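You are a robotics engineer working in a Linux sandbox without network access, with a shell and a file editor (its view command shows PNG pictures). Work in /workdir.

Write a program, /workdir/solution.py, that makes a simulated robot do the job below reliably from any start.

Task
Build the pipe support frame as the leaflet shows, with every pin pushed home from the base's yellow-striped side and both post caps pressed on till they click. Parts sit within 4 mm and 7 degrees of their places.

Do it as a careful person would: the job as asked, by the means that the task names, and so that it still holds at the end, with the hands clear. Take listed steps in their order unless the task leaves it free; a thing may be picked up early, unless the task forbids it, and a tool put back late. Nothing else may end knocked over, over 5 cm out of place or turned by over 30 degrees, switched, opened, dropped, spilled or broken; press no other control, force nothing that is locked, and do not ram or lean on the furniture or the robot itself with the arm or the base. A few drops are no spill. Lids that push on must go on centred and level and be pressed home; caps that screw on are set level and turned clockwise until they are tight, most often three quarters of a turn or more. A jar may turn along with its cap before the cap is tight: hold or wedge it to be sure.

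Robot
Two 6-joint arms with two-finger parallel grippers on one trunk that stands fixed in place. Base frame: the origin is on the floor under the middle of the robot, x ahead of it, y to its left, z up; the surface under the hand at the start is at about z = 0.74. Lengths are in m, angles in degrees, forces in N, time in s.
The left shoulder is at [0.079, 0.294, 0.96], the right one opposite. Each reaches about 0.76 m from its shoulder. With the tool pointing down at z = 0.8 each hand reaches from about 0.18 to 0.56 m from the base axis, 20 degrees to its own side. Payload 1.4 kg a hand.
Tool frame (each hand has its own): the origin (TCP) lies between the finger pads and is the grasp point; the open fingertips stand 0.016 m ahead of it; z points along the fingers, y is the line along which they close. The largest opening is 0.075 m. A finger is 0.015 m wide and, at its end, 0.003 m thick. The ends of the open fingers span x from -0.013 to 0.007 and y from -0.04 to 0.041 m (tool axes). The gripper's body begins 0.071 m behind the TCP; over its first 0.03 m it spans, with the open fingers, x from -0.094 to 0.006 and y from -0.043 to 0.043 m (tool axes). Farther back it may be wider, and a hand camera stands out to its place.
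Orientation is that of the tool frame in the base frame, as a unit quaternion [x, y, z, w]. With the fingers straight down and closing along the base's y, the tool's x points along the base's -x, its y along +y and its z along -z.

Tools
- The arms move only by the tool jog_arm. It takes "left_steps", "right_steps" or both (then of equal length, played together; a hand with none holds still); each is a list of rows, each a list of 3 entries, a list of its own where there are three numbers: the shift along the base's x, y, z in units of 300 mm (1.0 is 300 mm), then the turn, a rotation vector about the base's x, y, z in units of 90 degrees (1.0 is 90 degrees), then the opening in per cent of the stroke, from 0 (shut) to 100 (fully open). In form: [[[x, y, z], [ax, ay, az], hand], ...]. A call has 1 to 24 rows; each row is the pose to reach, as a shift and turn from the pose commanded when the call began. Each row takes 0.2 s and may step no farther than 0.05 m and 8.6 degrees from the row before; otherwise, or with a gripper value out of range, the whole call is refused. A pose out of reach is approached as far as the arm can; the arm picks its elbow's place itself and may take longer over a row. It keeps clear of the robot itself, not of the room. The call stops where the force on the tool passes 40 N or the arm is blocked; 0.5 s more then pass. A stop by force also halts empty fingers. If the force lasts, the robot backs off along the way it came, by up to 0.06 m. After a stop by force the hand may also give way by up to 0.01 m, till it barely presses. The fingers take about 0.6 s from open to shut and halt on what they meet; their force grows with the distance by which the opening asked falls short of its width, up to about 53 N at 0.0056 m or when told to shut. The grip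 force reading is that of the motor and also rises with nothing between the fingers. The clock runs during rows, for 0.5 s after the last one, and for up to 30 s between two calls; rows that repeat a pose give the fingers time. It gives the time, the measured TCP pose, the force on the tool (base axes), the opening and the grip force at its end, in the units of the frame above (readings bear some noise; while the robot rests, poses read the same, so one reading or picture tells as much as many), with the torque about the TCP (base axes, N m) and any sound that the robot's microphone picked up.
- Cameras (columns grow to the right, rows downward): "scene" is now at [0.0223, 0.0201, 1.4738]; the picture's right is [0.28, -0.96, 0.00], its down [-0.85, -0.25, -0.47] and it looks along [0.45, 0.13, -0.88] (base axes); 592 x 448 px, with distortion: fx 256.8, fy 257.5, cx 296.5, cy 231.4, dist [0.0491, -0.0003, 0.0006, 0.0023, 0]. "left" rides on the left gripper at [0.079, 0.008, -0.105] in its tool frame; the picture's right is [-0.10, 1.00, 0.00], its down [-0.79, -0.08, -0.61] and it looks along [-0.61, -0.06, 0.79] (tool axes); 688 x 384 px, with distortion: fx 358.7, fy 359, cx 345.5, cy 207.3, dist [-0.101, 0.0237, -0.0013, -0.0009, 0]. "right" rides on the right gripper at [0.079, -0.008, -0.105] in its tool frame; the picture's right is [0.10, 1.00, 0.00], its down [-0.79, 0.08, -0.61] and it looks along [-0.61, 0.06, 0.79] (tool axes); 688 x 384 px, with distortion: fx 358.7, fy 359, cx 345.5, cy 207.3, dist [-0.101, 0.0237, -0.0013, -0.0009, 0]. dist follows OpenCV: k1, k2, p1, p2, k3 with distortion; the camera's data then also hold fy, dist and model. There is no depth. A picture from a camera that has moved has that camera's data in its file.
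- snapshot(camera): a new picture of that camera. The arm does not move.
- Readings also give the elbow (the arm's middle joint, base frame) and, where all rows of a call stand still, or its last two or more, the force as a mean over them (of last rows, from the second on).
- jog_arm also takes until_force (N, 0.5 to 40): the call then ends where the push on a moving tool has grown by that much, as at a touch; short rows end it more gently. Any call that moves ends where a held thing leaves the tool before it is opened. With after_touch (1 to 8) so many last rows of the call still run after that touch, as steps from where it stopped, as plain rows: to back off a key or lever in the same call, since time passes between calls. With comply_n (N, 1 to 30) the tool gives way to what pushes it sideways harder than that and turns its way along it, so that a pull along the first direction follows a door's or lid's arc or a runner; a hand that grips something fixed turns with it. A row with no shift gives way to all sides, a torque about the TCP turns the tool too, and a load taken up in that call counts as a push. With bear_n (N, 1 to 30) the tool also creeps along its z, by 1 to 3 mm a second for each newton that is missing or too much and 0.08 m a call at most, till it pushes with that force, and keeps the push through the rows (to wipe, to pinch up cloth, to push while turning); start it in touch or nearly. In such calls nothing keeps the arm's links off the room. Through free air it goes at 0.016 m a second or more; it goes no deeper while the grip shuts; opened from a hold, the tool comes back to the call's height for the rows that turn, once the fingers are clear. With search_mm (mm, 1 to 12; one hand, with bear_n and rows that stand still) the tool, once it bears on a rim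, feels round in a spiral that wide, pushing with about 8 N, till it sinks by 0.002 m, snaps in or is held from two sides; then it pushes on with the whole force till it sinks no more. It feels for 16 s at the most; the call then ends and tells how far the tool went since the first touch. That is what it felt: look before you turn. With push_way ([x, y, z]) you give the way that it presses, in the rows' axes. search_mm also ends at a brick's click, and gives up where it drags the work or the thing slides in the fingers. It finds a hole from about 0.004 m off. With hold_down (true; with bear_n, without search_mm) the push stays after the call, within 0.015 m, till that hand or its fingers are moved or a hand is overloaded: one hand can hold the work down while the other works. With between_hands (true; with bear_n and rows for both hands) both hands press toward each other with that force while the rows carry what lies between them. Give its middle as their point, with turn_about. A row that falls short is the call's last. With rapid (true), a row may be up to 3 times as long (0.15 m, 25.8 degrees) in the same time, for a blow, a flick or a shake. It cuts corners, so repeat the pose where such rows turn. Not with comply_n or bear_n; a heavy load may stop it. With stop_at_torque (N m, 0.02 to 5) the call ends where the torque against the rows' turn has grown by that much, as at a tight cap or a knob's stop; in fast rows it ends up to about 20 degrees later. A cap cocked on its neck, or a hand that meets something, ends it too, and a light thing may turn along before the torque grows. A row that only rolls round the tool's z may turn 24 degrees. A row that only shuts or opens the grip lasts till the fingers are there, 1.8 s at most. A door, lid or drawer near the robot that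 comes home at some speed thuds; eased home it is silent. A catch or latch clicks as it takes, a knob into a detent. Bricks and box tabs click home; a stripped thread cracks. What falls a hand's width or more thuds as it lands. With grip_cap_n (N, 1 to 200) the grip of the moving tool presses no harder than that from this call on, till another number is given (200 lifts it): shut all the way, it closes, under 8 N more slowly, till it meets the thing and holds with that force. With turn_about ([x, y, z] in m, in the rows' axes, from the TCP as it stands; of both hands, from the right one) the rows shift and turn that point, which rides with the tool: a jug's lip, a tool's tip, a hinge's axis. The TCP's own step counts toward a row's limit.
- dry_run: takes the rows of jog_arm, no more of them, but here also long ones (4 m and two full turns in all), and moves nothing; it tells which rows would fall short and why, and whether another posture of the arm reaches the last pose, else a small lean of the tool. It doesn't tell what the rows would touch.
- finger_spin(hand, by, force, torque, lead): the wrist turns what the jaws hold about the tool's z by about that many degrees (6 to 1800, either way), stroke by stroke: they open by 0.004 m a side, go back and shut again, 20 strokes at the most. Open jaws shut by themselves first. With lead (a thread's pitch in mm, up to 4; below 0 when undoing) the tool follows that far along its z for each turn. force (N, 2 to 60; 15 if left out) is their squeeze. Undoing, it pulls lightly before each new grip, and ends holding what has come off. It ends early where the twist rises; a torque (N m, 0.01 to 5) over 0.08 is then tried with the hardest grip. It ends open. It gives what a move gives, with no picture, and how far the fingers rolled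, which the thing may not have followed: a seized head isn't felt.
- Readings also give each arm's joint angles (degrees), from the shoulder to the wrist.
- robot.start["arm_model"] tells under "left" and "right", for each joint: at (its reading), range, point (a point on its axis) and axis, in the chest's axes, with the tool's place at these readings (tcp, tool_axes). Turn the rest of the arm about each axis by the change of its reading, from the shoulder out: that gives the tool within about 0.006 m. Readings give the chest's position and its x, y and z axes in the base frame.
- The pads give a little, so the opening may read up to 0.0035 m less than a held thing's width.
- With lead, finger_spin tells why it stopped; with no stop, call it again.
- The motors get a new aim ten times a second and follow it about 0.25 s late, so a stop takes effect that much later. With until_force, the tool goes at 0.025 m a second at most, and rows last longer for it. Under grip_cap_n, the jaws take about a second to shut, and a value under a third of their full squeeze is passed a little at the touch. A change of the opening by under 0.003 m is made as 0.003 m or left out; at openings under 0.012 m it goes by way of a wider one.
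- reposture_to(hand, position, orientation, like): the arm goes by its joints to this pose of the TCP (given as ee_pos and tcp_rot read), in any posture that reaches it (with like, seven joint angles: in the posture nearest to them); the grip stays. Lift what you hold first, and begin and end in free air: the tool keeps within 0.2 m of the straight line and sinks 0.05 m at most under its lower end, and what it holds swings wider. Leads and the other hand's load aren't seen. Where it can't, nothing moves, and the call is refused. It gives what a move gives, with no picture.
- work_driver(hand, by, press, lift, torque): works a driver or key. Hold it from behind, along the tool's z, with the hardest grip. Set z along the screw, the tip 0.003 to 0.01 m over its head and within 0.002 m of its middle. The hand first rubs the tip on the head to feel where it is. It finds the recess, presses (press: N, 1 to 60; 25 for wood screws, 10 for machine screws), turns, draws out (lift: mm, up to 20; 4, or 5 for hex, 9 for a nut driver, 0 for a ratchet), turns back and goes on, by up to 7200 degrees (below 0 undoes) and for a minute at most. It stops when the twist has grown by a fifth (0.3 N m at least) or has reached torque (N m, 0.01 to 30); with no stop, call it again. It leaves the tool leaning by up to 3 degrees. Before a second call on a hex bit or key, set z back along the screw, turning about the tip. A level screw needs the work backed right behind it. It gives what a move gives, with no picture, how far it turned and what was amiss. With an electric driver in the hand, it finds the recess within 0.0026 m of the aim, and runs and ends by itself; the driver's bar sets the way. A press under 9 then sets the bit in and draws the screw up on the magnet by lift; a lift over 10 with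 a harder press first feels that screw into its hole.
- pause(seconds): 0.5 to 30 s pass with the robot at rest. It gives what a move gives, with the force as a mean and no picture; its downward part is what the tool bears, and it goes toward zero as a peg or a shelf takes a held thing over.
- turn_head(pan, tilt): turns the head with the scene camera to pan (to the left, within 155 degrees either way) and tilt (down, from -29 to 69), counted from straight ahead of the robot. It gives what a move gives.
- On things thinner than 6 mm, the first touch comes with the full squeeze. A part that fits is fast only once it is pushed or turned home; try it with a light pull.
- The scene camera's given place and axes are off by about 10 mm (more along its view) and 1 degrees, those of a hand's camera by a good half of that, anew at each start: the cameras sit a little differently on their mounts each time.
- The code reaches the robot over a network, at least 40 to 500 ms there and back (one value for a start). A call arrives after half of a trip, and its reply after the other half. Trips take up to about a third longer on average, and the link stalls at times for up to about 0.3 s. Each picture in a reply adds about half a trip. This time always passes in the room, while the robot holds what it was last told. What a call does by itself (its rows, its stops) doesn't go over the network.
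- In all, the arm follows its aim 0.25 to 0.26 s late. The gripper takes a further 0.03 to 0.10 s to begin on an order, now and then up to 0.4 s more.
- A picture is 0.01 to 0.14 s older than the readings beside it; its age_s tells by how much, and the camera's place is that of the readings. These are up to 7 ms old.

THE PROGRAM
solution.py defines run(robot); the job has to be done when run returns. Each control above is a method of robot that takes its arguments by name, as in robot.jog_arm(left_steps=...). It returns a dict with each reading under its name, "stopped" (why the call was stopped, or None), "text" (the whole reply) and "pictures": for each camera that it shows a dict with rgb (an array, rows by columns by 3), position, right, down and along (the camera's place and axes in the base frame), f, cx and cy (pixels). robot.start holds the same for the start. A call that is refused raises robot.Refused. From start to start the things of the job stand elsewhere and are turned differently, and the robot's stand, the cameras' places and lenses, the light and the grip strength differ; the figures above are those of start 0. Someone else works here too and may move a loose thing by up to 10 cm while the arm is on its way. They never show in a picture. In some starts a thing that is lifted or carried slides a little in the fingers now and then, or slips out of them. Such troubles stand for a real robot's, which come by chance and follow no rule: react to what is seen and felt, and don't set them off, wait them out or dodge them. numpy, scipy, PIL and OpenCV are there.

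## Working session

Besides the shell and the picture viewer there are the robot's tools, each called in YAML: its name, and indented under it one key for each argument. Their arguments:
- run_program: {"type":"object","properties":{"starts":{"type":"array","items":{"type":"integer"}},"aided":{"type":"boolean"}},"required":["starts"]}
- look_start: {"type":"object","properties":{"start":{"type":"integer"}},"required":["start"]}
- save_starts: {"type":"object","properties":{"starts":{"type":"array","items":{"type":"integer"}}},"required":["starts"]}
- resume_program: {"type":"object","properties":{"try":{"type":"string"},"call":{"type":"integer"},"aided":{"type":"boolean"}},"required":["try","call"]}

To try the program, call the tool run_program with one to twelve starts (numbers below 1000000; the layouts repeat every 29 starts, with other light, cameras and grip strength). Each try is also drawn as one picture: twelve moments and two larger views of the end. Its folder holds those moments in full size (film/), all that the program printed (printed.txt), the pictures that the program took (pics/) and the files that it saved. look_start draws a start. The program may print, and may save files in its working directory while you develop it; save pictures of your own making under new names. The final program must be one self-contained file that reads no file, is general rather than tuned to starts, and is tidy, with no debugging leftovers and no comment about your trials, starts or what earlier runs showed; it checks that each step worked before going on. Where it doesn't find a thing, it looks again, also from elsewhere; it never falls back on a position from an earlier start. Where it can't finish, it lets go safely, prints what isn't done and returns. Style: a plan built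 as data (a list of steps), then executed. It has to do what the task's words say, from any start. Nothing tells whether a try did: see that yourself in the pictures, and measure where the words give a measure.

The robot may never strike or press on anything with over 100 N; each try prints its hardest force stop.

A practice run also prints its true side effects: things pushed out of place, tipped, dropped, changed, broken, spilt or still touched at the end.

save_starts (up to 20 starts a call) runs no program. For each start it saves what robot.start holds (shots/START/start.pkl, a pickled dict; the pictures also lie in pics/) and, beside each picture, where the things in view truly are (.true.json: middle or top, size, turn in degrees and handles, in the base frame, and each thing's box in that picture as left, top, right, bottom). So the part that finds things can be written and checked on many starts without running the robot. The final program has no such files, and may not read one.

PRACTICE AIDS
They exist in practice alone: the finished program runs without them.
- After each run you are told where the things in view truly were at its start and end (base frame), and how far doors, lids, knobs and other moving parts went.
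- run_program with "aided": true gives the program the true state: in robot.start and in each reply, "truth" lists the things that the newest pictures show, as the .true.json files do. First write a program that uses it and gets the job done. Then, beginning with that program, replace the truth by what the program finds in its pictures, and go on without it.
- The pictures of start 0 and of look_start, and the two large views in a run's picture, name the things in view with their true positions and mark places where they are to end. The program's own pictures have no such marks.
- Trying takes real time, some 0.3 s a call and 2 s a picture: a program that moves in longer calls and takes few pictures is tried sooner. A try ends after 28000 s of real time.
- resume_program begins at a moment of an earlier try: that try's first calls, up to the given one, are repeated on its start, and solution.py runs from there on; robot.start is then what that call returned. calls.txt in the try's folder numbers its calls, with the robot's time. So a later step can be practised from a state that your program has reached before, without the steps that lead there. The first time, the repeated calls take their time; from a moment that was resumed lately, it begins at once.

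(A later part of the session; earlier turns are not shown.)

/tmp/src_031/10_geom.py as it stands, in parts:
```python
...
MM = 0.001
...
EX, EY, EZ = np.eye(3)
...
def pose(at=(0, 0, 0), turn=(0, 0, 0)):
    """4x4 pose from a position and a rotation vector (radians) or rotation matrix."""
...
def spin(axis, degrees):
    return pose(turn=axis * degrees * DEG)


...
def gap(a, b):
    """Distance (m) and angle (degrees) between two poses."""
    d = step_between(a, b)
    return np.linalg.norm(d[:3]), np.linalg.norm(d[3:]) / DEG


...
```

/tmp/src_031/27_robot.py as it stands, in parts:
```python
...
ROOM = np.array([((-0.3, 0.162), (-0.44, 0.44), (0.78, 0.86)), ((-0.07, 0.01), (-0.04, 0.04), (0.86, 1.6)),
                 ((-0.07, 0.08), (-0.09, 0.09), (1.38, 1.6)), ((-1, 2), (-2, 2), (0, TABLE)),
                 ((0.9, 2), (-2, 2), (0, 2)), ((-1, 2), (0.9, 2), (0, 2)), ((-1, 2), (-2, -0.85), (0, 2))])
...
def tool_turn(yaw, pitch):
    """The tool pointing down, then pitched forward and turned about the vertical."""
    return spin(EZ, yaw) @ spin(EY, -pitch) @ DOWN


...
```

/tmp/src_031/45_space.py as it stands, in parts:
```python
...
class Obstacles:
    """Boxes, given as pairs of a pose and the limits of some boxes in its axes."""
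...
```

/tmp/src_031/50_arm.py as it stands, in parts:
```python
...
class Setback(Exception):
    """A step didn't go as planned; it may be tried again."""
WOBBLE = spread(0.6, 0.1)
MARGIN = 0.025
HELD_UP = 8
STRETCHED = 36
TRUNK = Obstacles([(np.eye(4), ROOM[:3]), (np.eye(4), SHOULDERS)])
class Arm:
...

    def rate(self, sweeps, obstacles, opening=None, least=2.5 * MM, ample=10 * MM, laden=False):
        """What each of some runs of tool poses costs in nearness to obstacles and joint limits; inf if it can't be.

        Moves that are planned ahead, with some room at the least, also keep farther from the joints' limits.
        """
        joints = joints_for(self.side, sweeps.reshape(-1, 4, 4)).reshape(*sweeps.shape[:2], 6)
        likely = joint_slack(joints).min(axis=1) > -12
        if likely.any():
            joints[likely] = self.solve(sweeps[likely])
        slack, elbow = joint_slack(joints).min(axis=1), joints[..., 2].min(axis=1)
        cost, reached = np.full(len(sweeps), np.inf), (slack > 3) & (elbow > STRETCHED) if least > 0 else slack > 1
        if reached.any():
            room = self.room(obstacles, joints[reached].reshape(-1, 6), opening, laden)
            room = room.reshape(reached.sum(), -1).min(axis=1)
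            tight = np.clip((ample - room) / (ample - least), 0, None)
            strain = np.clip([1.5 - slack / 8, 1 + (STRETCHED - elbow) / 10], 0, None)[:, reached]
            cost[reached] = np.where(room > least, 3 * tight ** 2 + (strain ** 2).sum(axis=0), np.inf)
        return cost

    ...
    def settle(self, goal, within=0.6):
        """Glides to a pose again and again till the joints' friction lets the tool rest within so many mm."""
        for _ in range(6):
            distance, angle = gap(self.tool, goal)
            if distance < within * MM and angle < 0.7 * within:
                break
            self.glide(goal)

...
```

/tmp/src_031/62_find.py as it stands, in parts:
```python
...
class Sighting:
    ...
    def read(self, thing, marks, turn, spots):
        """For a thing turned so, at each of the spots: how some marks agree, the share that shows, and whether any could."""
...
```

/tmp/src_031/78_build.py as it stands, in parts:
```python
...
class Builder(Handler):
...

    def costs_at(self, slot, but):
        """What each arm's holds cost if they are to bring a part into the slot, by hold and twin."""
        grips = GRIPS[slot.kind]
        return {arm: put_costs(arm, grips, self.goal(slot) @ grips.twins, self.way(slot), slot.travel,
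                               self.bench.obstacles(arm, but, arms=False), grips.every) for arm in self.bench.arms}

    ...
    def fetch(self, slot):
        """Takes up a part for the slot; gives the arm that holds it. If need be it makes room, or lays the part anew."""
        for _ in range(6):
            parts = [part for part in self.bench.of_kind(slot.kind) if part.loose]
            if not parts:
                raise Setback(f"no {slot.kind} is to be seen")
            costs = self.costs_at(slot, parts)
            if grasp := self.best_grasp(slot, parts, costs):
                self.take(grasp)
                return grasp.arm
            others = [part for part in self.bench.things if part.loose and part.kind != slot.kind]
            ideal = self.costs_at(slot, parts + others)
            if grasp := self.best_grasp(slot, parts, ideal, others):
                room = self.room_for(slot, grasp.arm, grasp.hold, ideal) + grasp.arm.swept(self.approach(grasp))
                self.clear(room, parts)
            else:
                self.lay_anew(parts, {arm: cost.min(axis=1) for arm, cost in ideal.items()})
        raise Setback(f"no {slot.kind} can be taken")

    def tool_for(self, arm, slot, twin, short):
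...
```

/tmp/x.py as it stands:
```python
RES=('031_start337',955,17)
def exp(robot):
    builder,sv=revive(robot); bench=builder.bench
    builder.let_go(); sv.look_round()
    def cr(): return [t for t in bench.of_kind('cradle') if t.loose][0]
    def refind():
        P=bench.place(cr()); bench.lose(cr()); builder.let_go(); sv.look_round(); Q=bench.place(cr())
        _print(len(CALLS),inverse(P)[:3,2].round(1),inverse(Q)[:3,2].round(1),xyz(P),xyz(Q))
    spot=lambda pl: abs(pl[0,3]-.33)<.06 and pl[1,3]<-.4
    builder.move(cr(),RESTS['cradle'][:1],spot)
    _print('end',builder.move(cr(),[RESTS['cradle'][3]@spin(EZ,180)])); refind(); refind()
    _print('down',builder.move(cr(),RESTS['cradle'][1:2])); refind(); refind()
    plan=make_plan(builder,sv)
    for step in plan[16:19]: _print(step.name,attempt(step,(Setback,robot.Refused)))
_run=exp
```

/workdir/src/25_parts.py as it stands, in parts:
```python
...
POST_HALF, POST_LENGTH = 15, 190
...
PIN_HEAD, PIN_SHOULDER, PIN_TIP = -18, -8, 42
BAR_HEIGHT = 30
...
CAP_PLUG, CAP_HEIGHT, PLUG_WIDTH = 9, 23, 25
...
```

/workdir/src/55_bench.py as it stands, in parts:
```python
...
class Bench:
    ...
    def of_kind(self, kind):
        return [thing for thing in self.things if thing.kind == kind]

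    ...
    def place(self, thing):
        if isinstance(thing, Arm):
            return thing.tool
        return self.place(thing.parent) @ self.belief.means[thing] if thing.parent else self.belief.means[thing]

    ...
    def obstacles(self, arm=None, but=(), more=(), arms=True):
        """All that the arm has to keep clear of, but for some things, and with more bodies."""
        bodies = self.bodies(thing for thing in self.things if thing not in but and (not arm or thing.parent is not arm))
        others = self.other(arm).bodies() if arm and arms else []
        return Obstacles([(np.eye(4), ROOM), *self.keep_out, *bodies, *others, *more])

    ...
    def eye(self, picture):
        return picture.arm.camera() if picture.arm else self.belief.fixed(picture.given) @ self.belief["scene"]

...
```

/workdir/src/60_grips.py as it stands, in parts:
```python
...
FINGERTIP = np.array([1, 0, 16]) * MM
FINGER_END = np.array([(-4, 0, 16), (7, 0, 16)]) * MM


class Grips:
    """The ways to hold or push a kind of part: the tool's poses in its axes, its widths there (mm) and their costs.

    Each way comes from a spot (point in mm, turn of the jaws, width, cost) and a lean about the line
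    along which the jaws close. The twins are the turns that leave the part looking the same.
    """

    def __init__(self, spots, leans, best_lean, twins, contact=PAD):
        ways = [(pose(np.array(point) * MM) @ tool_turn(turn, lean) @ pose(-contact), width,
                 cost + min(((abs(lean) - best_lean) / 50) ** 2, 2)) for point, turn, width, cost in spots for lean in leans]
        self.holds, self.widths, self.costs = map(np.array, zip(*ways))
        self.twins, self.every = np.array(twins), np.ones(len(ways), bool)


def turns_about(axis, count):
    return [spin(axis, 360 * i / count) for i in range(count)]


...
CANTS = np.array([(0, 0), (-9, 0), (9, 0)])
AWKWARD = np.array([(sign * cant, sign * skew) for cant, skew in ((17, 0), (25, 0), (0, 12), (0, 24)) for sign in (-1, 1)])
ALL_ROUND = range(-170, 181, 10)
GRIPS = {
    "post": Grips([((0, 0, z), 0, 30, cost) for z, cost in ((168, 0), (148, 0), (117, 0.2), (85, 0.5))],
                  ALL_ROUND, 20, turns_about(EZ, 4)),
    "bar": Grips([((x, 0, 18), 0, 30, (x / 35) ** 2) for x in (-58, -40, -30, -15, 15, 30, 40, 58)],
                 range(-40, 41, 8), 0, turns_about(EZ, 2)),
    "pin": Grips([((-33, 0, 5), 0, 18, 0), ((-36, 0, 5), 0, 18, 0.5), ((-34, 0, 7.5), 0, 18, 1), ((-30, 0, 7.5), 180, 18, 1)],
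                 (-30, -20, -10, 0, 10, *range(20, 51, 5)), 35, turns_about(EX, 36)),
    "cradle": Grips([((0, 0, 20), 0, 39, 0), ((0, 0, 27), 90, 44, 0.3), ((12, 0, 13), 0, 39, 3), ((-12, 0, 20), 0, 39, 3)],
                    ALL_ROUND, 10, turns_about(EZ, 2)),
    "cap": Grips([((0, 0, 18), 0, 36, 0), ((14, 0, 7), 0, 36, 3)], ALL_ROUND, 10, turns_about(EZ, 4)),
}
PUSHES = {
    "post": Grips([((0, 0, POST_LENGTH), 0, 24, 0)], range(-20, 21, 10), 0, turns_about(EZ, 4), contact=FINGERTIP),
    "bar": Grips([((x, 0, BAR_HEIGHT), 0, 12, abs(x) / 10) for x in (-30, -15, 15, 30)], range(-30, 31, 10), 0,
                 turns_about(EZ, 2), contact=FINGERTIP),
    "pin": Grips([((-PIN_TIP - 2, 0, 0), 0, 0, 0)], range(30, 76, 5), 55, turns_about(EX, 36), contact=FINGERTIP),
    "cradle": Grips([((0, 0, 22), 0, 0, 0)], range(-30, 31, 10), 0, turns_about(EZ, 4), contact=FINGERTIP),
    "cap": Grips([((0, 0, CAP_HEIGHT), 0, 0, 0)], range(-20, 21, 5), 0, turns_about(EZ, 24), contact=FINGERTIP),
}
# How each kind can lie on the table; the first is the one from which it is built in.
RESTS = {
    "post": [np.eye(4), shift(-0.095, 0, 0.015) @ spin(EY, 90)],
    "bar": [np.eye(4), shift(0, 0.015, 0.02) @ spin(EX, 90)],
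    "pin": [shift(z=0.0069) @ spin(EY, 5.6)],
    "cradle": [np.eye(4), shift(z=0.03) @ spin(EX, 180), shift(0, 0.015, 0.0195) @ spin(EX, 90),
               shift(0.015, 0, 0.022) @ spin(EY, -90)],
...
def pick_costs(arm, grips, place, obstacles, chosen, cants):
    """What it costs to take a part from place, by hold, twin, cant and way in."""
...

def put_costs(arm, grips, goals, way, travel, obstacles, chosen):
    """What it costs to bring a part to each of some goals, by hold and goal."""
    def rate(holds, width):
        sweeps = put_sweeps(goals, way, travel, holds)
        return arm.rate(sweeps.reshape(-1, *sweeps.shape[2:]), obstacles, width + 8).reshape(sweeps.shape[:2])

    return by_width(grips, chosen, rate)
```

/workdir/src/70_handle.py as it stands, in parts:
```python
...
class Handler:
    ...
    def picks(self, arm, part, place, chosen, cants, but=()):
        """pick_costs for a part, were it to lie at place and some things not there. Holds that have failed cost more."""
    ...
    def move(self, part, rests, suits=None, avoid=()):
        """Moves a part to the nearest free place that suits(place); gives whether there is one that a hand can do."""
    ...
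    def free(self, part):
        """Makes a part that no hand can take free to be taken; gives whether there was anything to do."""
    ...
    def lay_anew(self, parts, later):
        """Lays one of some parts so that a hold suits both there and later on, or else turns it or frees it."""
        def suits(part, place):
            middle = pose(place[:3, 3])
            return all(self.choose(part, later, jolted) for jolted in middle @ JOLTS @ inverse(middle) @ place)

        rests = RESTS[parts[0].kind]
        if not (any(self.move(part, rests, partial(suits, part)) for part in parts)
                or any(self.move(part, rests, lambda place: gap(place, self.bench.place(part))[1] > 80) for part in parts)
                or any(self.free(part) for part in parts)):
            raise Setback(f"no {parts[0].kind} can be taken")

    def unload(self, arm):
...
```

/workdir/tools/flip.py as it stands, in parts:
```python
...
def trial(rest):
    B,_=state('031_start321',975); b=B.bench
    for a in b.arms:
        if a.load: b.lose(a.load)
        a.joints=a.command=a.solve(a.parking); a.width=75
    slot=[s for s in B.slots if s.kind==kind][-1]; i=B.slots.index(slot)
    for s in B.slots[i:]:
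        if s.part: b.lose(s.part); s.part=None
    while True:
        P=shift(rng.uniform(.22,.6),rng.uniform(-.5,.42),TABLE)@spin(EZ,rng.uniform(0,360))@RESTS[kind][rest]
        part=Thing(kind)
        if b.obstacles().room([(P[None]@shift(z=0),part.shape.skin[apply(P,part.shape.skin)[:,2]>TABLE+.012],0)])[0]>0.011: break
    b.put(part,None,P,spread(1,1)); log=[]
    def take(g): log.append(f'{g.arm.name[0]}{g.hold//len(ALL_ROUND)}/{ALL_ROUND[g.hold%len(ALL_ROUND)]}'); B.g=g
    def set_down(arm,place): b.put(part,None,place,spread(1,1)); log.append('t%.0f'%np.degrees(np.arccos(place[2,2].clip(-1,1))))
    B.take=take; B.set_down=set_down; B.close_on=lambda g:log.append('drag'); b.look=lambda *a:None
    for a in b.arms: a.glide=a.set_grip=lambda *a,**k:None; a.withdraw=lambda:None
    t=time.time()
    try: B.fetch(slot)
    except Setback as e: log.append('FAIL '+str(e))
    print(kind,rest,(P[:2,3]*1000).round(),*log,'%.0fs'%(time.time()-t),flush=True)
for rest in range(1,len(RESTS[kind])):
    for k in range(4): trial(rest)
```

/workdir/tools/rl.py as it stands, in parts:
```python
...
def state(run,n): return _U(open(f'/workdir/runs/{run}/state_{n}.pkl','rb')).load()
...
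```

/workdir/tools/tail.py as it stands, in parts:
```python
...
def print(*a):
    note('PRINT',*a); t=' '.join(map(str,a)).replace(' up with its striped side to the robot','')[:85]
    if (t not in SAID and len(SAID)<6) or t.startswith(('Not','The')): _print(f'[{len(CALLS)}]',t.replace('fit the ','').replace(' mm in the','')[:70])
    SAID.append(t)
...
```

```bash
cd /workdir && cat src/55_bench.py src/25_parts.py
```

```text
# ---------------------------------------------------------------- the bench: things, arms and cameras

FIT_FLOOR = spread(0.3, 0.1)
MOUNT_DOUBT = spread((5, 4, 6), 0.6)
SUPPORT = {"base": 0.5, "post": 0.5, "bar": 0.5, "pin": 0.5, "cradle": 0.55, "cap": 0.5, "rack": 0.4, "holder": 0.4,
           "leaflet": 0.5}


def size_of(cov):
    """How far off, in m, a point some 2 cm from a pose's origin may be."""
    return np.sqrt(np.diag(cov) @ [1, 1, 1, 4e-4, 4e-4, 4e-4] / 3)


class Thing:
    """A thing on the bench. The belief holds its pose in its parent's axes: an arm's, the base's, or the room's.

    Its credit is 1 once it has been seen from close by, and falls below 0 when it is missed.
    """

    def __init__(self, kind):
        self.kind, self.shape, self.parent, self.credit = kind, SHAPES[kind], None, 0
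        self.tried = []

    @property
    def loose(self):
        return self.parent is None and self.kind in GRIPS


class Bench:
    def __init__(self, robot):
        self.robot, self.belief, self.rng = robot, Belief(), np.random.default_rng(0)
        self.things, self.keep_out, self.caution, self.clicked = [], [], 1.6, False
        self.arms = [Arm(self, "left", 1), Arm(self, "right", -1)]
        carriers = {"scene": None, **{arm.name: arm for arm in self.arms}}
        self.lenses = {name: Picture(robot.start["pictures"][name], arm) for name, arm in carriers.items()}
        self.table_edges = None
        self.belief.set("scene", np.eye(4), spread((6, 6, 11), 0.9))
        for arm in self.arms:
            arm.take_in(robot.start)
            arm.command = arm.joints
            near_enough = Fit(arm.reading, np.diag([1 / 0.007 ** 2] * 3 + [0] * 3))
            self.belief.learn(arm.guess(), near_enough, FIT_FLOOR)

    def other(self, arm):
        return self.arms[arm is self.arms[0]]

    def of_kind(self, kind):
        return [thing for thing in self.things if thing.kind == kind]

    def guess(self, thing):
        if isinstance(thing, Arm):
            return thing.guess()
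        return self.guess(thing.parent) @ self.belief[thing] if thing.parent else self.belief[thing]

    def place(self, thing):
        if isinstance(thing, Arm):
            return thing.tool
        return self.place(thing.parent) @ self.belief.means[thing] if thing.parent else self.belief.means[thing]

    def put(self, thing, parent, place, cov):
        """From now on the thing stands at place in its parent's axes."""
        for arm in self.arms:
            arm.load = thing if arm is parent else None if arm.load is thing else arm.load
        thing.parent = parent
        self.belief.set(thing, place, cov)
        if thing not in self.things:
            self.things.append(thing)
        return thing

    def lose(self, thing):
        """Forgets a thing that is no longer where it was."""
        self.put(thing, None, np.eye(4), spread(0, 0))
        self.things.remove(thing)

    def bodies(self, things):
        return [(self.place(thing), thing.shape.bulk) for thing in things]

    def obstacles(self, arm=None, but=(), more=(), arms=True):
        """All that the arm has to keep clear of, but for some things, and with more bodies."""
        bodies = self.bodies(thing for thing in self.things if thing not in but and (not arm or thing.parent is not arm))
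        others = self.other(arm).bodies() if arm and arms else []
        return Obstacles([(np.eye(4), ROOM), *self.keep_out, *bodies, *others, *more])

    def table_room(self, points):
        """How far inside the job's part of the table top some points lie."""
        return -(points[..., :2] @ self.table_edges[:, :2].T + self.table_edges[:, 2]).max(axis=-1)

    def gap_to_fixtures(self, thing, places):
        """The least room between a thing at some places and all that is not to be moved."""
        fixtures = self.bodies(other for other in self.things if other.parent is None and not other.loose and other is not thing)
        return Obstacles(self.keep_out + fixtures).room([(places.reshape(-1, 4, 4), thing.shape.skin, 0)]).min()

    def loose_in(self, bodies):
        """The loose parts that lie in or close by some boxes."""
        obstacles = Obstacles(bodies)
        return [part for part in self.things
                if part.loose and obstacles.room([(self.place(part)[None], part.shape.skin, 0)])[0] < 0.012]

    def jog(self, paths, touching=False):
        """Leads arms through equally long runs of postures. Unless they are touching, their trims follow their lag."""
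        count = len(next(iter(paths.values())))
        for first in range(0, count, 22):
            pieces = {arm: path[first:first + 22] for arm, path in paths.items()}
            reply = self.robot.jog_arm(**{arm.name + "_steps": arm.rows(piece) for arm, piece in pieces.items()})
            self.clicked |= any(sound in str(reply.get("heard")) for sound in ("snap", "click"))
            for arm in self.arms:
                arm.take_in(reply)
            for arm, piece in pieces.items():
                arm.command = piece[-1] + arm.trim
                if reply["stopped"] or any(key.startswith(arm.name + " hand out of reach") for key in reply):
                    arm.take_in(self.robot.pause(seconds=0.5))
                    arm.command, arm.trim = arm.joints, np.zeros(6)
                elif first + 22 >= count and not touching:
                    way = unit((arm.readings(arm.command)[0] - arm.reading)[:3, 3])
                    arm.take_up_lag(free=arm.push(reply, way) < HELD_UP)
            if reply["stopped"]:
                raise Setback(reply["stopped"])
        return reply

    # ------------------------------------------------------------ seeing

    def snap(self, arm=None):
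        """A picture by a hand's camera, or by the scene camera."""
        name = arm.name if arm else "scene"
        picture = self.lenses[name] = Picture(self.robot.snapshot(camera=name)["pictures"][name], arm)
        return picture

    def eye(self, picture):
        return picture.arm.camera() if picture.arm else self.belief.fixed(picture.given) @ self.belief["scene"]

    def screens(self, arm, but=()):
        """What may stand between the arm's camera and a thing, other than its own hand."""
        found = [(self.place(thing), thing.shape.solids, 0.8 * MM) for thing in self.things if thing not in but]
        for other in self.arms:
            if other is not arm:
                limbs = other.bodies()[1:]
                found.append((other.tool, hand_solids(round(other.width)), 3 * MM))
                found += [(place, [Solid(list(itertools.product(*bulk[0])))], 0) for place, bulk in limbs]
        return found + [(np.eye(4), [STAND], 3 * MM)]

    def screen_off(self, picture, camera, screens, place, shape, slack=0.0):
        """Tells the picture which of the screens may hide a shape at place from a camera."""
        back = inverse(camera)
        picture.blockers = []
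        if picture.arm:
            hand = inverse(self.belief.means[picture.arm, "camera"])
            picture.blockers.append((hand, hand_solids(round(picture.arm.width)), 1.2 * MM))
        target = apply(back @ place, shape.skin)
        seen = picture.project(target)
        low, high, far = seen.min(axis=0) - 8 - slack, seen.max(axis=0) + 8 + slack, target[:, 2].max()
        for where, solids, margin in screens:
            corners = apply(back @ where, np.vstack([solid.corners for solid in solids]))
            pixels = picture.project(corners)
            if corners[:, 2].min() < far and corners[:, 2].max() > 0 and (
                    corners[:, 2].min() < 0.02 or ((pixels.max(axis=0) > low) & (pixels.min(axis=0) < high)).all()):
                picture.blockers.append((back @ where, solids, margin))

    def match(self, picture, thing, slack=0):
        """Fits a thing in a picture; slack is the covariance of a move that it may have made."""
        eye = self.eye(picture)
        guess = eye.inverse() @ self.guess(thing)
        self.screen_off(picture, eye.mean, self.screens(picture.arm, [thing]), self.place(thing), thing.shape, 40)
        return fit(picture, thing.shape, guess.mean, self.belief.doubt(guess) + FIT_FLOOR + slack)

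    def measure(self, picture, thing):
        """Refines a thing's pose from a picture. Gives None if too little of it is in view, else whether it is there."""
        found = self.match(picture, thing)
        if found.points < 12 + 15 * found.freedom:
            return None
        if found.support < SUPPORT[thing.kind] or found.worth < SUPPORT[thing.kind] - 0.04 or found.surprise > 30:
            return False
        self.belief.learn(self.eye(picture).inverse() @ self.guess(thing), found, FIT_FLOOR)
        return True

    def follow(self, pictures, thing, slack):
        """Looks whether a thing has made a move of covariance slack, and if so takes that over. Gives whether it has."""
        means, start = self.belief.means, self.belief.means[thing]
        options = [start @ inverse(self.place(thing)) @ self.eye(picture).mean @ self.match(picture, thing, slack).place
                   for picture in pictures]
        scores = []
        for option in (start, *options):
            means[thing] = option
            fits = [self.match(picture, thing, slack / 100) for picture in pictures]
            scores.append(np.mean([found.support * found.points / (found.points + 10) for found in fits]))
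        best = int(np.argmax(scores[1:]))
        moved = scores[1 + best] > max(scores[0] + 0.08, SUPPORT[thing.kind] - 0.05)
        means[thing] = options[best] if moved else start
        if moved:
            self.belief.loosen(thing, slack / 10)
        return moved

    def measure_hand(self, arm, pictures):
        """Learns how the camera sits on the hand, from the two pictures in which the fingers show best."""
        fits = []
        for picture in pictures:
            picture.blockers = []
            fits.append(fit(picture, hand_shape(round(arm.width)), inverse(MOUNTS[arm.name]), MOUNT_DOUBT, 4))
        for found in sorted(fits, key=lambda found: found.support)[-2:]:
            if found.support > 0.6:
                self.belief.learn(self.belief[arm, "camera"].inverse(), found, spread((0.7, 0.3, 1.2), 0.3))

    def look(self, arm, thing, slack, landmarks=()):
        """Takes a picture and measures a thing that may have moved by slack; gives whether it was seen."""
        picture = self.snap(arm)
        for landmark in landmarks:
            self.measure(picture, landmark)
        self.follow([picture], thing, slack)
        if self.measure(picture, thing):
            return True
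        self.belief.loosen(thing, slack / 10)
        return bool(self.measure(picture, thing))

    def viewpoints(self, arm, point, distances, more=()):
        """Tool poses, free to take, from which the arm's camera has a point in the part that the fingers leave open."""
        mount = self.belief.means[arm, "camera"]
        yaws = np.arange(-100, 101, 25) - 25 * arm.side + self.rng.uniform(-12, 12)
        tools = np.array([pose(point) @ tool_turn(yaw, pitch) @ pose(-apply(mount, unit([0, -0.22, 1]) * distance))
                          for yaw in yaws for pitch in (-15, 0, 15, 30, 45) for distance in distances])
        obstacles, margin = self.obstacles(arm, more=more), self.caution * 0.018
        cost = sum(arm.rate(tools[:, None], obstacles, opening, least=margin, ample=2 * margin) for opening in (STROKE, 20))
        joints = arm.solve(tools)
        return tools[np.isfinite(cost) & (np.abs(joints[:, 5]) < 100) & (joints[:, 2] > STRETCHED + 4)]

    def best_view(self, arm, point, things, wanted, more=(), unlike=()):
        """The tool pose, unlike some, from which a look at the things leaves least doubt about the wanted guesses."""
        tools = self.viewpoints(arm, point, (0.17, 0.23, 0.31), more)
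        tools = tools[[all(gap(tool, other)[1] > 20 for other in unlike) for tool in tools]] if len(tools) else tools
        tools = tools[self.rng.permutation(len(tools))[:36]]
        picture, mount = self.lenses[arm.name], self.belief.means[arm, "camera"]
        guesses = [self.guess(thing) for thing in things]
        screens = [self.screens(arm, [thing]) for thing in things]
        here, best = arm.joints, (np.inf, None)
        for tool, joints in zip(tools, arm.solve(tools)):
            arm.joints = joints
            eye = arm.camera().inverse()
            arm.joints = here
            slopes, noises = [], []
            for thing, guess, screen in zip(things, guesses, screens):
                self.screen_off(picture, tool @ mount, screen, guess.mean, thing.shape)
                outline = Outline(picture, thing.shape, (eye @ guess).mean)
                if len(outline.at) >= 20:
                    jacobian = outline.jacobian()
                    slopes.append((eye @ guess).slope)
                    noises.append(np.linalg.inv((jacobian.T * outline.weight) @ jacobian + np.eye(6)) + FIT_FLOOR)
            if slopes:
                left = [self.belief.doubt_after(guess, np.vstack(slopes), block_diag(*noises)) for guess in wanted]
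                score = max(map(size_of, left)) * (1 + 0.3 * np.linalg.norm((joints - here) * LEVERS))
                best = min(best, (score, tool), key=lambda pair: pair[0])
        return best[1]

# ---------------------------------------------------------------- the parts (mm)

POST_X = 100
PLATE = 12
SOCKET_HALF, SOCKET_TOP = 19.5, 57
POST_HALF, POST_LENGTH = 15, 190
POST_HOLES = (30, 65, 100, 135, 170)
RINGED_HOLES = (65, 135)
HOLE = 4.5
PIN_HEAD, PIN_SHOULDER, PIN_TIP = -18, -8, 42
BAR_HEIGHT = 30
CRADLE_LEGS = 12
CAP_PLUG, CAP_HEIGHT, PLUG_WIDTH = 9, 23, 25
RACK_SEATS = [shift(0, y * MM, 0.023) for y in (-52, 0, 52)]
LEAFLET_LENGTH, LEAFLET_LEAN = 297, 20


def square(x, half, low, high):
    return (x - half, x + half), (-half, half), (low, high)


def base_shape():
    """Origin under the plate's middle, x along it, the striped side towards -y."""
    s = Shape(4, ((-140, 140), (-55, 55), (0, PLATE)),
              *[square(x, SOCKET_HALF, PLATE, SOCKET_TOP) for x in (-POST_X, POST_X)])
    s.solids.append(box((-140, 140), (-55, 55), (2, PLATE)))
    s.frame((0, 0), (140, 55), PLATE, 1, radius=0.5)
    s.line((-140, 55, 2), (140, 55, 2), -EZ, EY, 0.5, BLUER)
    for way in (-1, 1):
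        s.line((-131, -55.5, 7 + 3.5 * way), (131, -55.5, 7 + 3.5 * way), -EY, way * EZ, 0, YELLOWER, s.DECAL)
        s.line((131 * way, -55.5, 3.5), (131 * way, -55.5, 10.5), -EY, way * EX, 0, YELLOWER, s.DECAL)
    for x in (-POST_X, POST_X):
        s.line((1.4 * x, -55, 2), (1.4 * x, 55, 2), -EZ, np.sign(x) * EX, 0.5, BLUER)
        s.tube((x, 0), SOCKET_HALF, 16, PLATE, 54)
        s.tube((x, 0), SOCKET_HALF, SOCKET_HALF - 1, 54, SOCKET_TOP)
        s.frame((x, 0), SOCKET_HALF, SOCKET_TOP, 1)
        s.frame((x, 0), SOCKET_HALF, PLATE, 1)
        s.frame((x, 0), 16, 54.3, 1, -1)
        s.uprights((x, 0), SOCKET_HALF, PLATE, SOCKET_TOP)
        for side in (-1, 1):
            s.circle((x, side * SOCKET_HALF, PLATE + POST_HOLES[0]), side * EY, HOLE)
    return s


def drilled(s):
    """Gives a shape the holes and rings of a post."""
    for way, z in itertools.product((EX, -EX, EY, -EY), POST_HOLES):
        s.circle(way * POST_HALF + z * EZ, way, HOLE)
        if z in RINGED_HOLES:
            s.circle(way * POST_HALF + z * EZ, way, 8.35, REDDER)
    return s


def post_shape():
    """Origin under the foot."""
    s = Shape(3.5, square(0, POST_HALF, 0, POST_LENGTH))
    s.tube((0, 0), POST_HALF, 12.5, 3, POST_LENGTH)
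    s.uprights((0, 0), POST_HALF, 6, POST_LENGTH, radius=1.5)
    s.frame((0, 0), POST_HALF, POST_LENGTH, 1)
    s.frame((0, 0), 12.5, POST_LENGTH, 1, -1)
    s.frame((0, 0), POST_HALF, 6, 1, cue=DARKER, kind=s.DECAL)
    return drilled(s)


def bar_shape():
    """Origin under the middle, x along the bar."""
    s = Shape(3.5, ((-80, 80), (-15, 15), (0, BAR_HEIGHT)), *[square(x, 20, 0, BAR_HEIGHT) for x in (-POST_X, POST_X)])
    s.solids.append(box((-80, 80), (-15, 15), (0, BAR_HEIGHT)))
    for x in (-POST_X, POST_X):
        s.tube((x, 0), 20, 16.2, 0, BAR_HEIGHT)
        s.frame((x, 0), 20, BAR_HEIGHT, 1)
        s.frame((x, 0), 16.2, BAR_HEIGHT, 1, -1)
        s.frame((x, 0), 20, 0, -1)
        s.uprights((x, 0), 20, 0, BAR_HEIGHT)
    for side in (-1, 1):
        s.line((-80, side * 15, BAR_HEIGHT), (80, side * 15, BAR_HEIGHT), EZ, side * EY, 3)
        s.line((-80, side * 15, 0), (80, side * 15, 0), -EZ, side * EY, 3)
    for x in (-50, 0, 50):
        s.circle((x, 0, BAR_HEIGHT), EZ, HOLE, DARKER)
        for side in (-1, 1):
            s.circle((x, side * 15, BAR_HEIGHT / 2), side * EY, HOLE)
    return s


def pin_shape():
    """Origin in the middle of its length, x towards the tip."""
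    s = Shape(1.5, ((-PIN_TIP, PIN_HEAD), (-8, 8), (-8, 8)), ((PIN_HEAD, PIN_TIP), (-4, 4), (-4, 4)))
    turns = np.arange(12) * np.pi / 6
    for low, high, r in ((-40, -20, 8.8), (-20, PIN_SHOULDER, 4.8), (PIN_SHOULDER, 36, 3.3)):
        s.solids.append(Solid([np.array([x, r * np.cos(t), r * np.sin(t)]) * MM for x in (low, high) for t in turns]))
    s.barrel((-40, 0, 0), (-20, 0, 0), 9, REDDER)
    s.barrel((PIN_HEAD, 0, 0), (PIN_SHOULDER, 0, 0), 4.8)
    s.barrel((PIN_SHOULDER, 0, 0), (36, 0, 0), 3.5)
    s.barrel((38, 0, 0), (40, 0, 0), 2.7)
    s.circle((-PIN_TIP, 0, 0), -EX, 7.4, REDDER, s.SHARP, (0, 50))
    s.circle((-40, 0, 0), -EX, 9, REDDER, s.SHARP, (50, 90))
    s.circle((-20, 0, 0), EX, 9, ANY, s.SHARP, (50, 90))
    s.circle((PIN_HEAD, 0, 0), EX, 7.4, REDDER, s.SHARP, (0, 50))
    s.circle((PIN_TIP, 0, 0), EX, 1.8, ANY, s.SHARP, (0, 74))
    return s


def cradle_shape():
    """Origin under the middle, x along the bar that it straddles."""
    s = Shape(2, ((-22, 22), (-19.5, 19.5), (0, 30)))
    for a in (-1, 1):
        profile = ((0, CRADLE_LEGS), (22, CRADLE_LEGS), (22, 30), (16, 30), (0, 18.5))
        s.solids += [Solid([np.array([a * x, y, z]) * MM for y in (-19.5, 19.5) for x, z in profile]),
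                     box((-22, 22), (a * 16.4, a * 19.5), (0, CRADLE_LEGS))]
        slope = unit([-a * 11.5, 0, 16])
        s.line((a * 22, -19.5, 30), (a * 22, 19.5, 30), EZ, a * EX, 0, BLUER)
        s.line((a * 16, -19.5, 30), (a * 16, 19.5, 30), EZ, slope, 0, BLUER)
        s.line((a * 22, -16, CRADLE_LEGS), (a * 22, 16, CRADLE_LEGS), -EZ, a * EX, 0, BLUER)
        s.line((-22, a * 19.5, 0), (22, a * 19.5, 0), -EZ, a * EY, 0, BLUER)
        for b in (-1, 1):
            s.line((0, b * 19.5, 18.5), (a * 16, b * 19.5, 30), slope, b * EY, 0, BLUER)
            s.line((a * 16, b * 19.5, 30), (a * 22, b * 19.5, 30), EZ, b * EY, 0, BLUER)
    s.uprights((0, 0), np.array([22, 19.5]), 0, 30, 0, BLUER)
    return s


def cap_shape():
    """Origin under the plug."""
    s = Shape(2, square(0, 18, CAP_PLUG, CAP_HEIGHT), square(0, PLUG_WIDTH / 2, 0, CAP_PLUG))
    s.solids += [box(*square(0, 17.6, CAP_PLUG + 0.4, CAP_HEIGHT - 0.4)), box(*square(0, 12, 0.5, CAP_PLUG))]
    s.frame((0, 0), 18, CAP_HEIGHT, 1, radius=1.5)
    s.frame((0, 0), 18, CAP_PLUG, -1, radius=1.5, cue=DARKER)
    s.uprights((0, 0), 18, CAP_PLUG, CAP_HEIGHT, 1.5, DARKER)
    s.frame((0, 0), PLUG_WIDTH / 2, 0, -1, radius=2, cue=DARKER)
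    s.uprights((0, 0), PLUG_WIDTH / 2, 1, CAP_PLUG, 0, DARKER)
    return s


def rack_shape(seats=()):
    """Origin on the table under the middle pin, x towards the pins' tips."""
    blocks = ((-47.5, 47.5), (-83, 83), (0, 5)), ((-36, -22), (-70, 70), (5, 14)), ((10, 22), (-70, 70), (5, 24))
    s = Shape(4, *blocks)
    s.solids += [box(*limits) for limits in blocks[:2]]
    s.frame((0, 0), (47.5, 83), 5, 1)
    for x, y in itertools.product((-41.5, 41.5), (-76, 76)):
        s.circle((x, y, 5.5), EZ, 4, BLUER)
    for seat in seats:
        s.include(pin_shape(), seat[:3, 3])
    return s


def holder_shape():
    """Origin under the middle."""
    s = Shape(3, square(0, 34, 0, 5), square(0, 21, 5, 36))
    s.solids.append(box(*square(0, 34, 0, 5)))
    s.tube((0, 0), 21, 18, 5, 36)
    s.frame((0, 0), 34, 5, 1)
    s.frame((0, 0), 21, 36, 1)
    s.frame((0, 0), 18, 36, 1, -1)
    for x, y in itertools.product((-28, 28), repeat=2):
        s.circle((x, y, 5.5), EZ, 4, BLUER)
    return s


def leaflet_shape():
    """Origin in the middle of the sheet's lower edge, z up the sheet, its back towards x."""
    sheet = (0, 4), (-210, 210), (0, LEAFLET_LENGTH)
    s = Shape(6, sheet, ((4, 120), (-200, 200), (40, 200)))
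    s.solids.append(box(*sheet))
    corners = [(0, -210, 0), (0, -210, LEAFLET_LENGTH), (0, 210, LEAFLET_LENGTH), (0, 210, 0)]
    for a, b, out in zip(corners, corners[1:] + corners[:1], (-EY, EZ, EY, -EZ)):
        s.line(a, b, -EX, out, kind=s.DECAL)
    return s


SHAPES = {"base": base_shape(), "post": post_shape(), "bar": bar_shape(), "pin": pin_shape(),
          "cradle": cradle_shape(), "cap": cap_shape(), "rack": rack_shape(), "holder": holder_shape(),
          "leaflet": leaflet_shape()}
FULL_RACK = rack_shape(RACK_SEATS)
DRILLING = drilled(Shape(3.5))
```

```bash
cd /workdir && rm -rf /tmp/src_038 && cp -r src /tmp/src_038 && cat > /tmp/e.py <<'E'
import sys; sys.path.insert(0,'tools'); from ed import sub
sub('src/50_arm.py','MARGIN = 0.025\n','MARGIN = 0.025\nLEEWAY = 2.5 * MM\n')
sub('src/50_arm.py','least=2.5 * MM, ample','least=LEEWAY, ample')
sub('src/60_grips.py','def put_costs(arm, grips, goals, way, travel, obstacles, chosen):','def put_costs(arm, grips, goals, way, travel, obstacles, chosen, least=LEEWAY):')
sub('src/60_grips.py','obstacles, width + 8).reshape','obstacles, width + 8, least).reshape')
sub('src/60_grips.py','''    "bar": Grips([((x, 0, 18), 0, 30, (x / 35) ** 2) for x in (-58, -40, -30, -15, 15, 30, 40, 58)],
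                 range(-40, 41, 8), 0, turns_about(EZ, 2)),''','''    "bar": Grips([((side * x, 0, 18), 0, 30, (x / 35) ** 2) for side in (-1, 1) for x in (15, 30, 40, 50, 58)],
                 (-40, -32, *range(-24, 25, 4), 32, 40), 0, turns_about(EZ, 2)),''')
sub('src/78_build.py','''    def costs_at(self, slot, but):''','''    def costs_at(self, slot, but, least):''')
sub('src/78_build.py','''self.bench.obstacles(arm, but, arms=False), grips.every) for arm in self.bench.arms}''','''self.bench.obstacles(arm, but, arms=False), grips.every, least)
                for arm in self.bench.arms}''')
sub('src/78_build.py','''        for _ in range(6):
            parts = [part''','''        least = LEEWAY
        for _ in range(6):
            parts = [part''')
sub('src/78_build.py','costs = self.costs_at(slot, parts)','costs = self.costs_at(slot, parts, least)')
sub('src/78_build.py','ideal = self.costs_at(slot, parts + others)','ideal = self.costs_at(slot, parts + others, least)')
sub('src/78_build.py','''            else:
                self.lay_anew(parts, {arm: cost.min(axis=1) for arm, cost in ideal.items()})
''','''            elif any(np.isfinite(cost).any() for cost in ideal.values()):
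                self.lay_anew(parts, {arm: cost.min(axis=1) for arm, cost in ideal.items()})
            else:
                least = 0
''')
sub('src/70_handle.py','''        rests = RESTS[parts[0].kind]
        if not (any(self.move(part, rests, partial(suits, part)) for part in parts)
                or any(self.move(part, rests, lambda place: gap(place, self.bench.place(part))[1] > 80) for part in parts)
                or any(self.free(part) for part in parts)):
            raise Setback(f"no {parts[0].kind} can be taken")
''','''        def differs(part, place):
            return all(gap(same, self.bench.place(part))[1] > 80 for same in place @ GRIPS[part.kind].twins)

        moved = (self.move(part, RESTS[part.kind], partial(test, part)) for test in (suits, differs) for part in parts)
        if not (any(moved) or any(map(self.free, parts))):
            raise Setback(f"no {parts[0].kind} can be taken")
''')
# holds across the height
sub('src/60_grips.py','''    Each way comes from a spot (point in mm, turn of the jaws, width, cost) and a lean about the line
    along which the jaws close.''','''    Each way comes from a spot (point in mm, axis along which the jaws close, width, cost) and a lean
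    about that axis.''')
sub('src/60_grips.py','''        ways = [(pose(np.array(point) * MM) @ tool_turn(turn, lean) @ pose(-contact), width,
                 cost + min(((abs(lean) - best_lean) / 50) ** 2, 2)) for point, turn, width, cost in spots for lean in leans]''','''        ways = [(pose(np.array(point) * MM) @ JAWS[axis] @ tool_turn(0, lean) @ pose(-contact), width,
                 cost + min(((abs(lean) - best_lean) / 50) ** 2, 2))
                for point, axis, width, cost in spots for lean in leans]''')
sub('src/60_grips.py','''FINGER_END = np.array([(-4, 0, 16), (7, 0, 16)]) * MM
''','''FINGER_END = np.array([(-4, 0, 16), (7, 0, 16)]) * MM
JAWS = {"y": np.eye(4), "-y": spin(EZ, 180), "x": spin(EZ, 90), "z": spin(EX, 90)}
''')
s=open('src/60_grips.py').read()
a=s.index('GRIPS = {'); b=s.index('# How each kind can lie')
s=s[:a]+'''GRIPS = {
    "post": Grips([((0, 0, z), "y", 30, cost) for z, cost in ((168, 0), (148, 0), (117, 0.2), (85, 0.5))],
                  ALL_ROUND, 20, turns_about(EZ, 4)),
    "bar": Grips([((side * x, 0, 18), "y", 30, (x / 35) ** 2) for side in (-1, 1) for x in (15, 30, 40, 50, 58)],
                 (-40, -32, *range(-24, 25, 4), 32, 40), 0, turns_about(EZ, 2)),
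    "pin": Grips([((-33, 0, 5), "y", 18, 0), ((-36, 0, 5), "y", 18, 0.5), ((-34, 0, 7.5), "y", 18, 1),
                  ((-30, 0, 7.5), "-y", 18, 1)],
                 (-30, -20, -10, 0, 10, *range(20, 51, 5)), 35, turns_about(EX, 36)),
    "cradle": Grips([((0, 0, 20), "y", 39, 0), ((0, 0, 27), "x", 44, 0.3), ((12, 0, 13), "y", 39, 3),
                     ((-12, 0, 20), "y", 39, 3), ((17, 15, 15), "z", 30, 4), ((17, -15, 15), "z", 30, 4)],
                    ALL_ROUND, 10, turns_about(EZ, 2)),
    "cap": Grips([((0, 0, 18), "y", 36, 0), ((14, 0, 7), "y", 36, 3), ((7, 0, CAP_HEIGHT / 2), "z", CAP_HEIGHT, 4)],
                 ALL_ROUND, 10, turns_about(EZ, 4)),
}
PUSHES = {
    "post": Grips([((0, 0, POST_LENGTH), "y", 24, 0)], range(-20, 21, 10), 0, turns_about(EZ, 4), FINGERTIP),
    "bar": Grips([((x, 0, BAR_HEIGHT), "y", 12, abs(x) / 10) for x in (-30, -15, 15, 30)],
                 range(-30, 31, 10), 0, turns_about(EZ, 2), FINGERTIP),
    "pin": Grips([((-PIN_TIP - 2, 0, 0), "y", 0, 0)], range(30, 76, 5), 55, turns_about(EX, 36), FINGERTIP),
    "cradle": Grips([((0, 0, 22), "y", 0, 0)], range(-30, 31, 10), 0, turns_about(EZ, 4), FINGERTIP),
    "cap": Grips([((0, 0, CAP_HEIGHT), "y", 0, 0)], range(-20, 21, 5), 0, turns_about(EZ, 24), FINGERTIP),
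}
'''+s[b:]
open('src/60_grips.py','w').write(s)
E
tools/py /tmp/e.py; cat > /tmp/a.py <<'E'
exec(open('tools/rl.py').read())
b,loc=state('038_start355',754); bench=b.bench
part=[p for p in bench.of_kind('cradle') if p.loose][0]
P=bench.place(part)
g=GRIPS['cradle']
for arm in bench.arms:
    for name,c in (('level',CANTS),('awk',AWKWARD)):
        m=b.picks(arm,part,P,g.every,c).min(axis=(1,2,3))
        print(arm.name,name,[(int(i//36),ALL_ROUND[i%36],float(round(m[i],1))) for i in np.flatnonzero(np.isfinite(m))])
        m=pick_costs(arm,g,P,Obstacles([(np.eye(4),ROOM)]),g.every,c).min(axis=(1,2,3))
        print('  no obst',[(int(i//36),ALL_ROUND[i%36],float(round(m[i],1))) for i in np.flatnonzero(np.isfinite(m))])
E
cat tools/dev.py | head -20; tools/py /tmp/a.py
```

```text
import glob,sys,os
sys.path.insert(0,'/workdir/tools')
import lg, kin
from mont import mont
for _f in sorted(glob.glob('/workdir/src/[0-8]*.py')): exec(compile(open(_f).read(),_f,'exec'))
np.set_printoptions(precision=2,suppress=True,linewidth=170)
def tpose(t):
    z={'frame pin':t['centre'][2]}.get(t['name'],t['foot_top_z'][0])
    return pose((*t['centre'][:2],z),EZ*t['yaw']*DEG)
def draw(pic,items,scale=3,crop=True,pad=25,size=None,flip=True):
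    im=cv2.resize(pic.rgb[:,:,::-1],None,fx=scale,fy=scale,interpolation=cv2.INTER_CUBIC)
    im=(255*(im/255.)**0.8).astype(np.uint8); allp=[]
    for k,(shape,place) in enumerate(items):
        o=Outline(pic,shape,place); allp.append(o.pixels)
        for p in o.pixels: cv2.circle(im,tuple(int(round(v)) for v in ((p+.5)*scale-.5)*8),8 if scale>=2 else 4,[(0,255,0),(255,0,255),(0,255,255),(255,255,0)][k%4],-1,cv2.LINE_AA,3)
    A=np.vstack(allp) if allp else []
    if crop and len(A):
        lo=np.maximum(A.min(0)-pad,0)*scale; hi=(A.max(0)+pad)*scale
        im=im[int(lo[1]):int(hi[1]),int(lo[0]):int(hi[0])]
    if size: 
left level []
  no obst []
left awk []
  no obst [(1, 130, 9.4), (1, 140, 6.6)]
right level []
  no obst []
right awk []
  no obst []
```

```bash
cd /workdir && cat > /tmp/e.py <<'E'
import sys; sys.path.insert(0,'tools'); from ed import sub
sub('src/60_grips.py','''"z": spin(EX, 90)}''','''"z": spin(EX, 90), "-z": spin(EX, -90)}''')
sub('src/60_grips.py','''((17, 15, 15), "z", 30, 4), ((17, -15, 15), "z", 30, 4)],''','''*(((17, y, 15), axis, 30, 4) for y in (-15, 15) for axis in ("z", "-z"))],''')
sub('src/60_grips.py','''((14, 0, 7), "y", 36, 3), ((7, 0, CAP_HEIGHT / 2), "z", CAP_HEIGHT, 4)],
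''','''((14, 0, 7), "y", 36, 3),
                  *(((7, 0, CAP_HEIGHT / 2), axis, CAP_HEIGHT, 4) for axis in ("z", "-z"))],
''')
E
tools/py /tmp/e.py; tools/py /tmp/a.py
```

```text
left level [(5, -140, 3.5), (5, -130, 0.9), (7, 50, 2.5)]
  no obst [(5, -140, 1.0), (5, -130, 0.0), (5, -120, 1.6), (7, 50, 1.0), (7, 60, 1.6)]
left awk [(5, -160, 15.8), (7, 30, 16.2), (7, 40, 11.5), (7, 50, 8.6)]
  no obst [(1, 130, 9.4), (1, 140, 6.6), (5, -160, 13.2), (5, -150, 9.0), (5, -140, 6.1), (5, -130, 6.1), (5, -120, 7.7), (7, 30, 13.2), (7, 40, 9.0), (7, 50, 6.1), (7, 60, 7.7)]
right level []
  no obst [(5, -120, 1.4)]
right awk [(5, -130, 11.9)]
  no obst [(5, -130, 9.2), (5, -120, 7.5), (7, 60, 10.8)]
```

```bash
cd /workdir && sed -i 's/rng.uniform(.22,.6)/rng.uniform(.22,.68)/; s/for k in range(4): trial/for k in range(8): trial/' tools/flip.py && (tools/py tools/flip.py 5 cradle > /tmp/f1.txt 2>&1 &) ; echo "RES=('038_start355',746)" > /tmp/x.py; tools/dv tools/res.py /tmp/x.py
```

```text
(no output)
```

resume_program:
  try: "038_start355"
  call: 746
  aided: false

```text
start 355: the program ran to its end; ended at 1188 s after 33 calls; force stops 0; side effects: none; picture: runs/039_start355/film.png
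truly, at the start (base frame, m): frame base middle [0.504, 0.014, 0.768], turned 134.0 degrees; frame post middle [0.519, 0.473, 0.835], turned 145.0 degrees; frame pin middle [0.438, 0.332, 0.763], turned -90.0 degrees; frame pin middle [0.438, 0.28, 0.763], turned -90.0 degrees; frame pin middle [0.438, 0.228, 0.763], turned -90.0 degrees; frame crossbar middle [0.286, 0.287, 0.755], turned -92.0 degrees; pipe cradle middle [0.62, 0.375, 0.755], turned 131.0 degrees; frame post middle [0.577, -0.342, 0.835], turned 106.0 degrees; frame pin middle [0.438, -0.268, 0.763], turned -90.0 degrees; frame pin middle [0.438, -0.32, 0.763], turned -90.0 degrees; frame pin middle [0.438, -0.372, 0.763], turned -90.0 degrees; frame crossbar middle [0.405, -0.177, 0.755], turned 179.0 degrees; pipe cradle middle [0.537, -0.431, 0.755], turned 56.0 degrees; post cap middle [0.407, 0.429, 0.751], turned 152.0 degrees; post cap middle [0.594, -0.177, 0.751], turned -49.0 degrees
truly, at the end (base frame, m): frame base middle [0.447, -0.045, 0.768], turned -86.0 degrees; frame post middle [0.439, 0.055, 0.847], turned 94.0 degrees; frame pin middle [0.427, 0.053, 0.782], turned -87.0 degrees; frame pin middle [0.432, 0.054, 0.886], turned -86.0 degrees; frame pin middle [0.432, 0.054, 0.816], turned -85.0 degrees; frame crossbar middle [0.447, -0.045, 0.906], turned -86.0 degrees; pipe cradle middle [0.638, 0.095, 0.76], turned 22.0 degrees; frame post middle [0.455, -0.145, 0.847], turned 95.0 degrees; frame pin middle [0.442, -0.145, 0.782], turned -84.0 degrees; frame pin middle [0.446, -0.145, 0.816], turned -86.0 degrees; frame pin middle [0.447, -0.145, 0.886], turned -85.0 degrees; frame crossbar middle [0.447, -0.045, 0.836], turned 94.0 degrees; pipe cradle middle [0.448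, -0.045, 0.854], turned 94.0 degrees; post cap middle [0.407, 0.429, 0.751], turned 152.0 degrees; post cap middle [0.594, -0.177, 0.751], turned -49.0 degrees; lock bolt middle [0.362, 0.544, 0.772], turned -90.0 degrees
[11] cradle on the upper crossbar: a cradle isn't where it was
[20] cradle on the upper crossbar: no cradle can be taken
[33] Not done: cradle on the upper crossbar
cpu 41 calls 33
```

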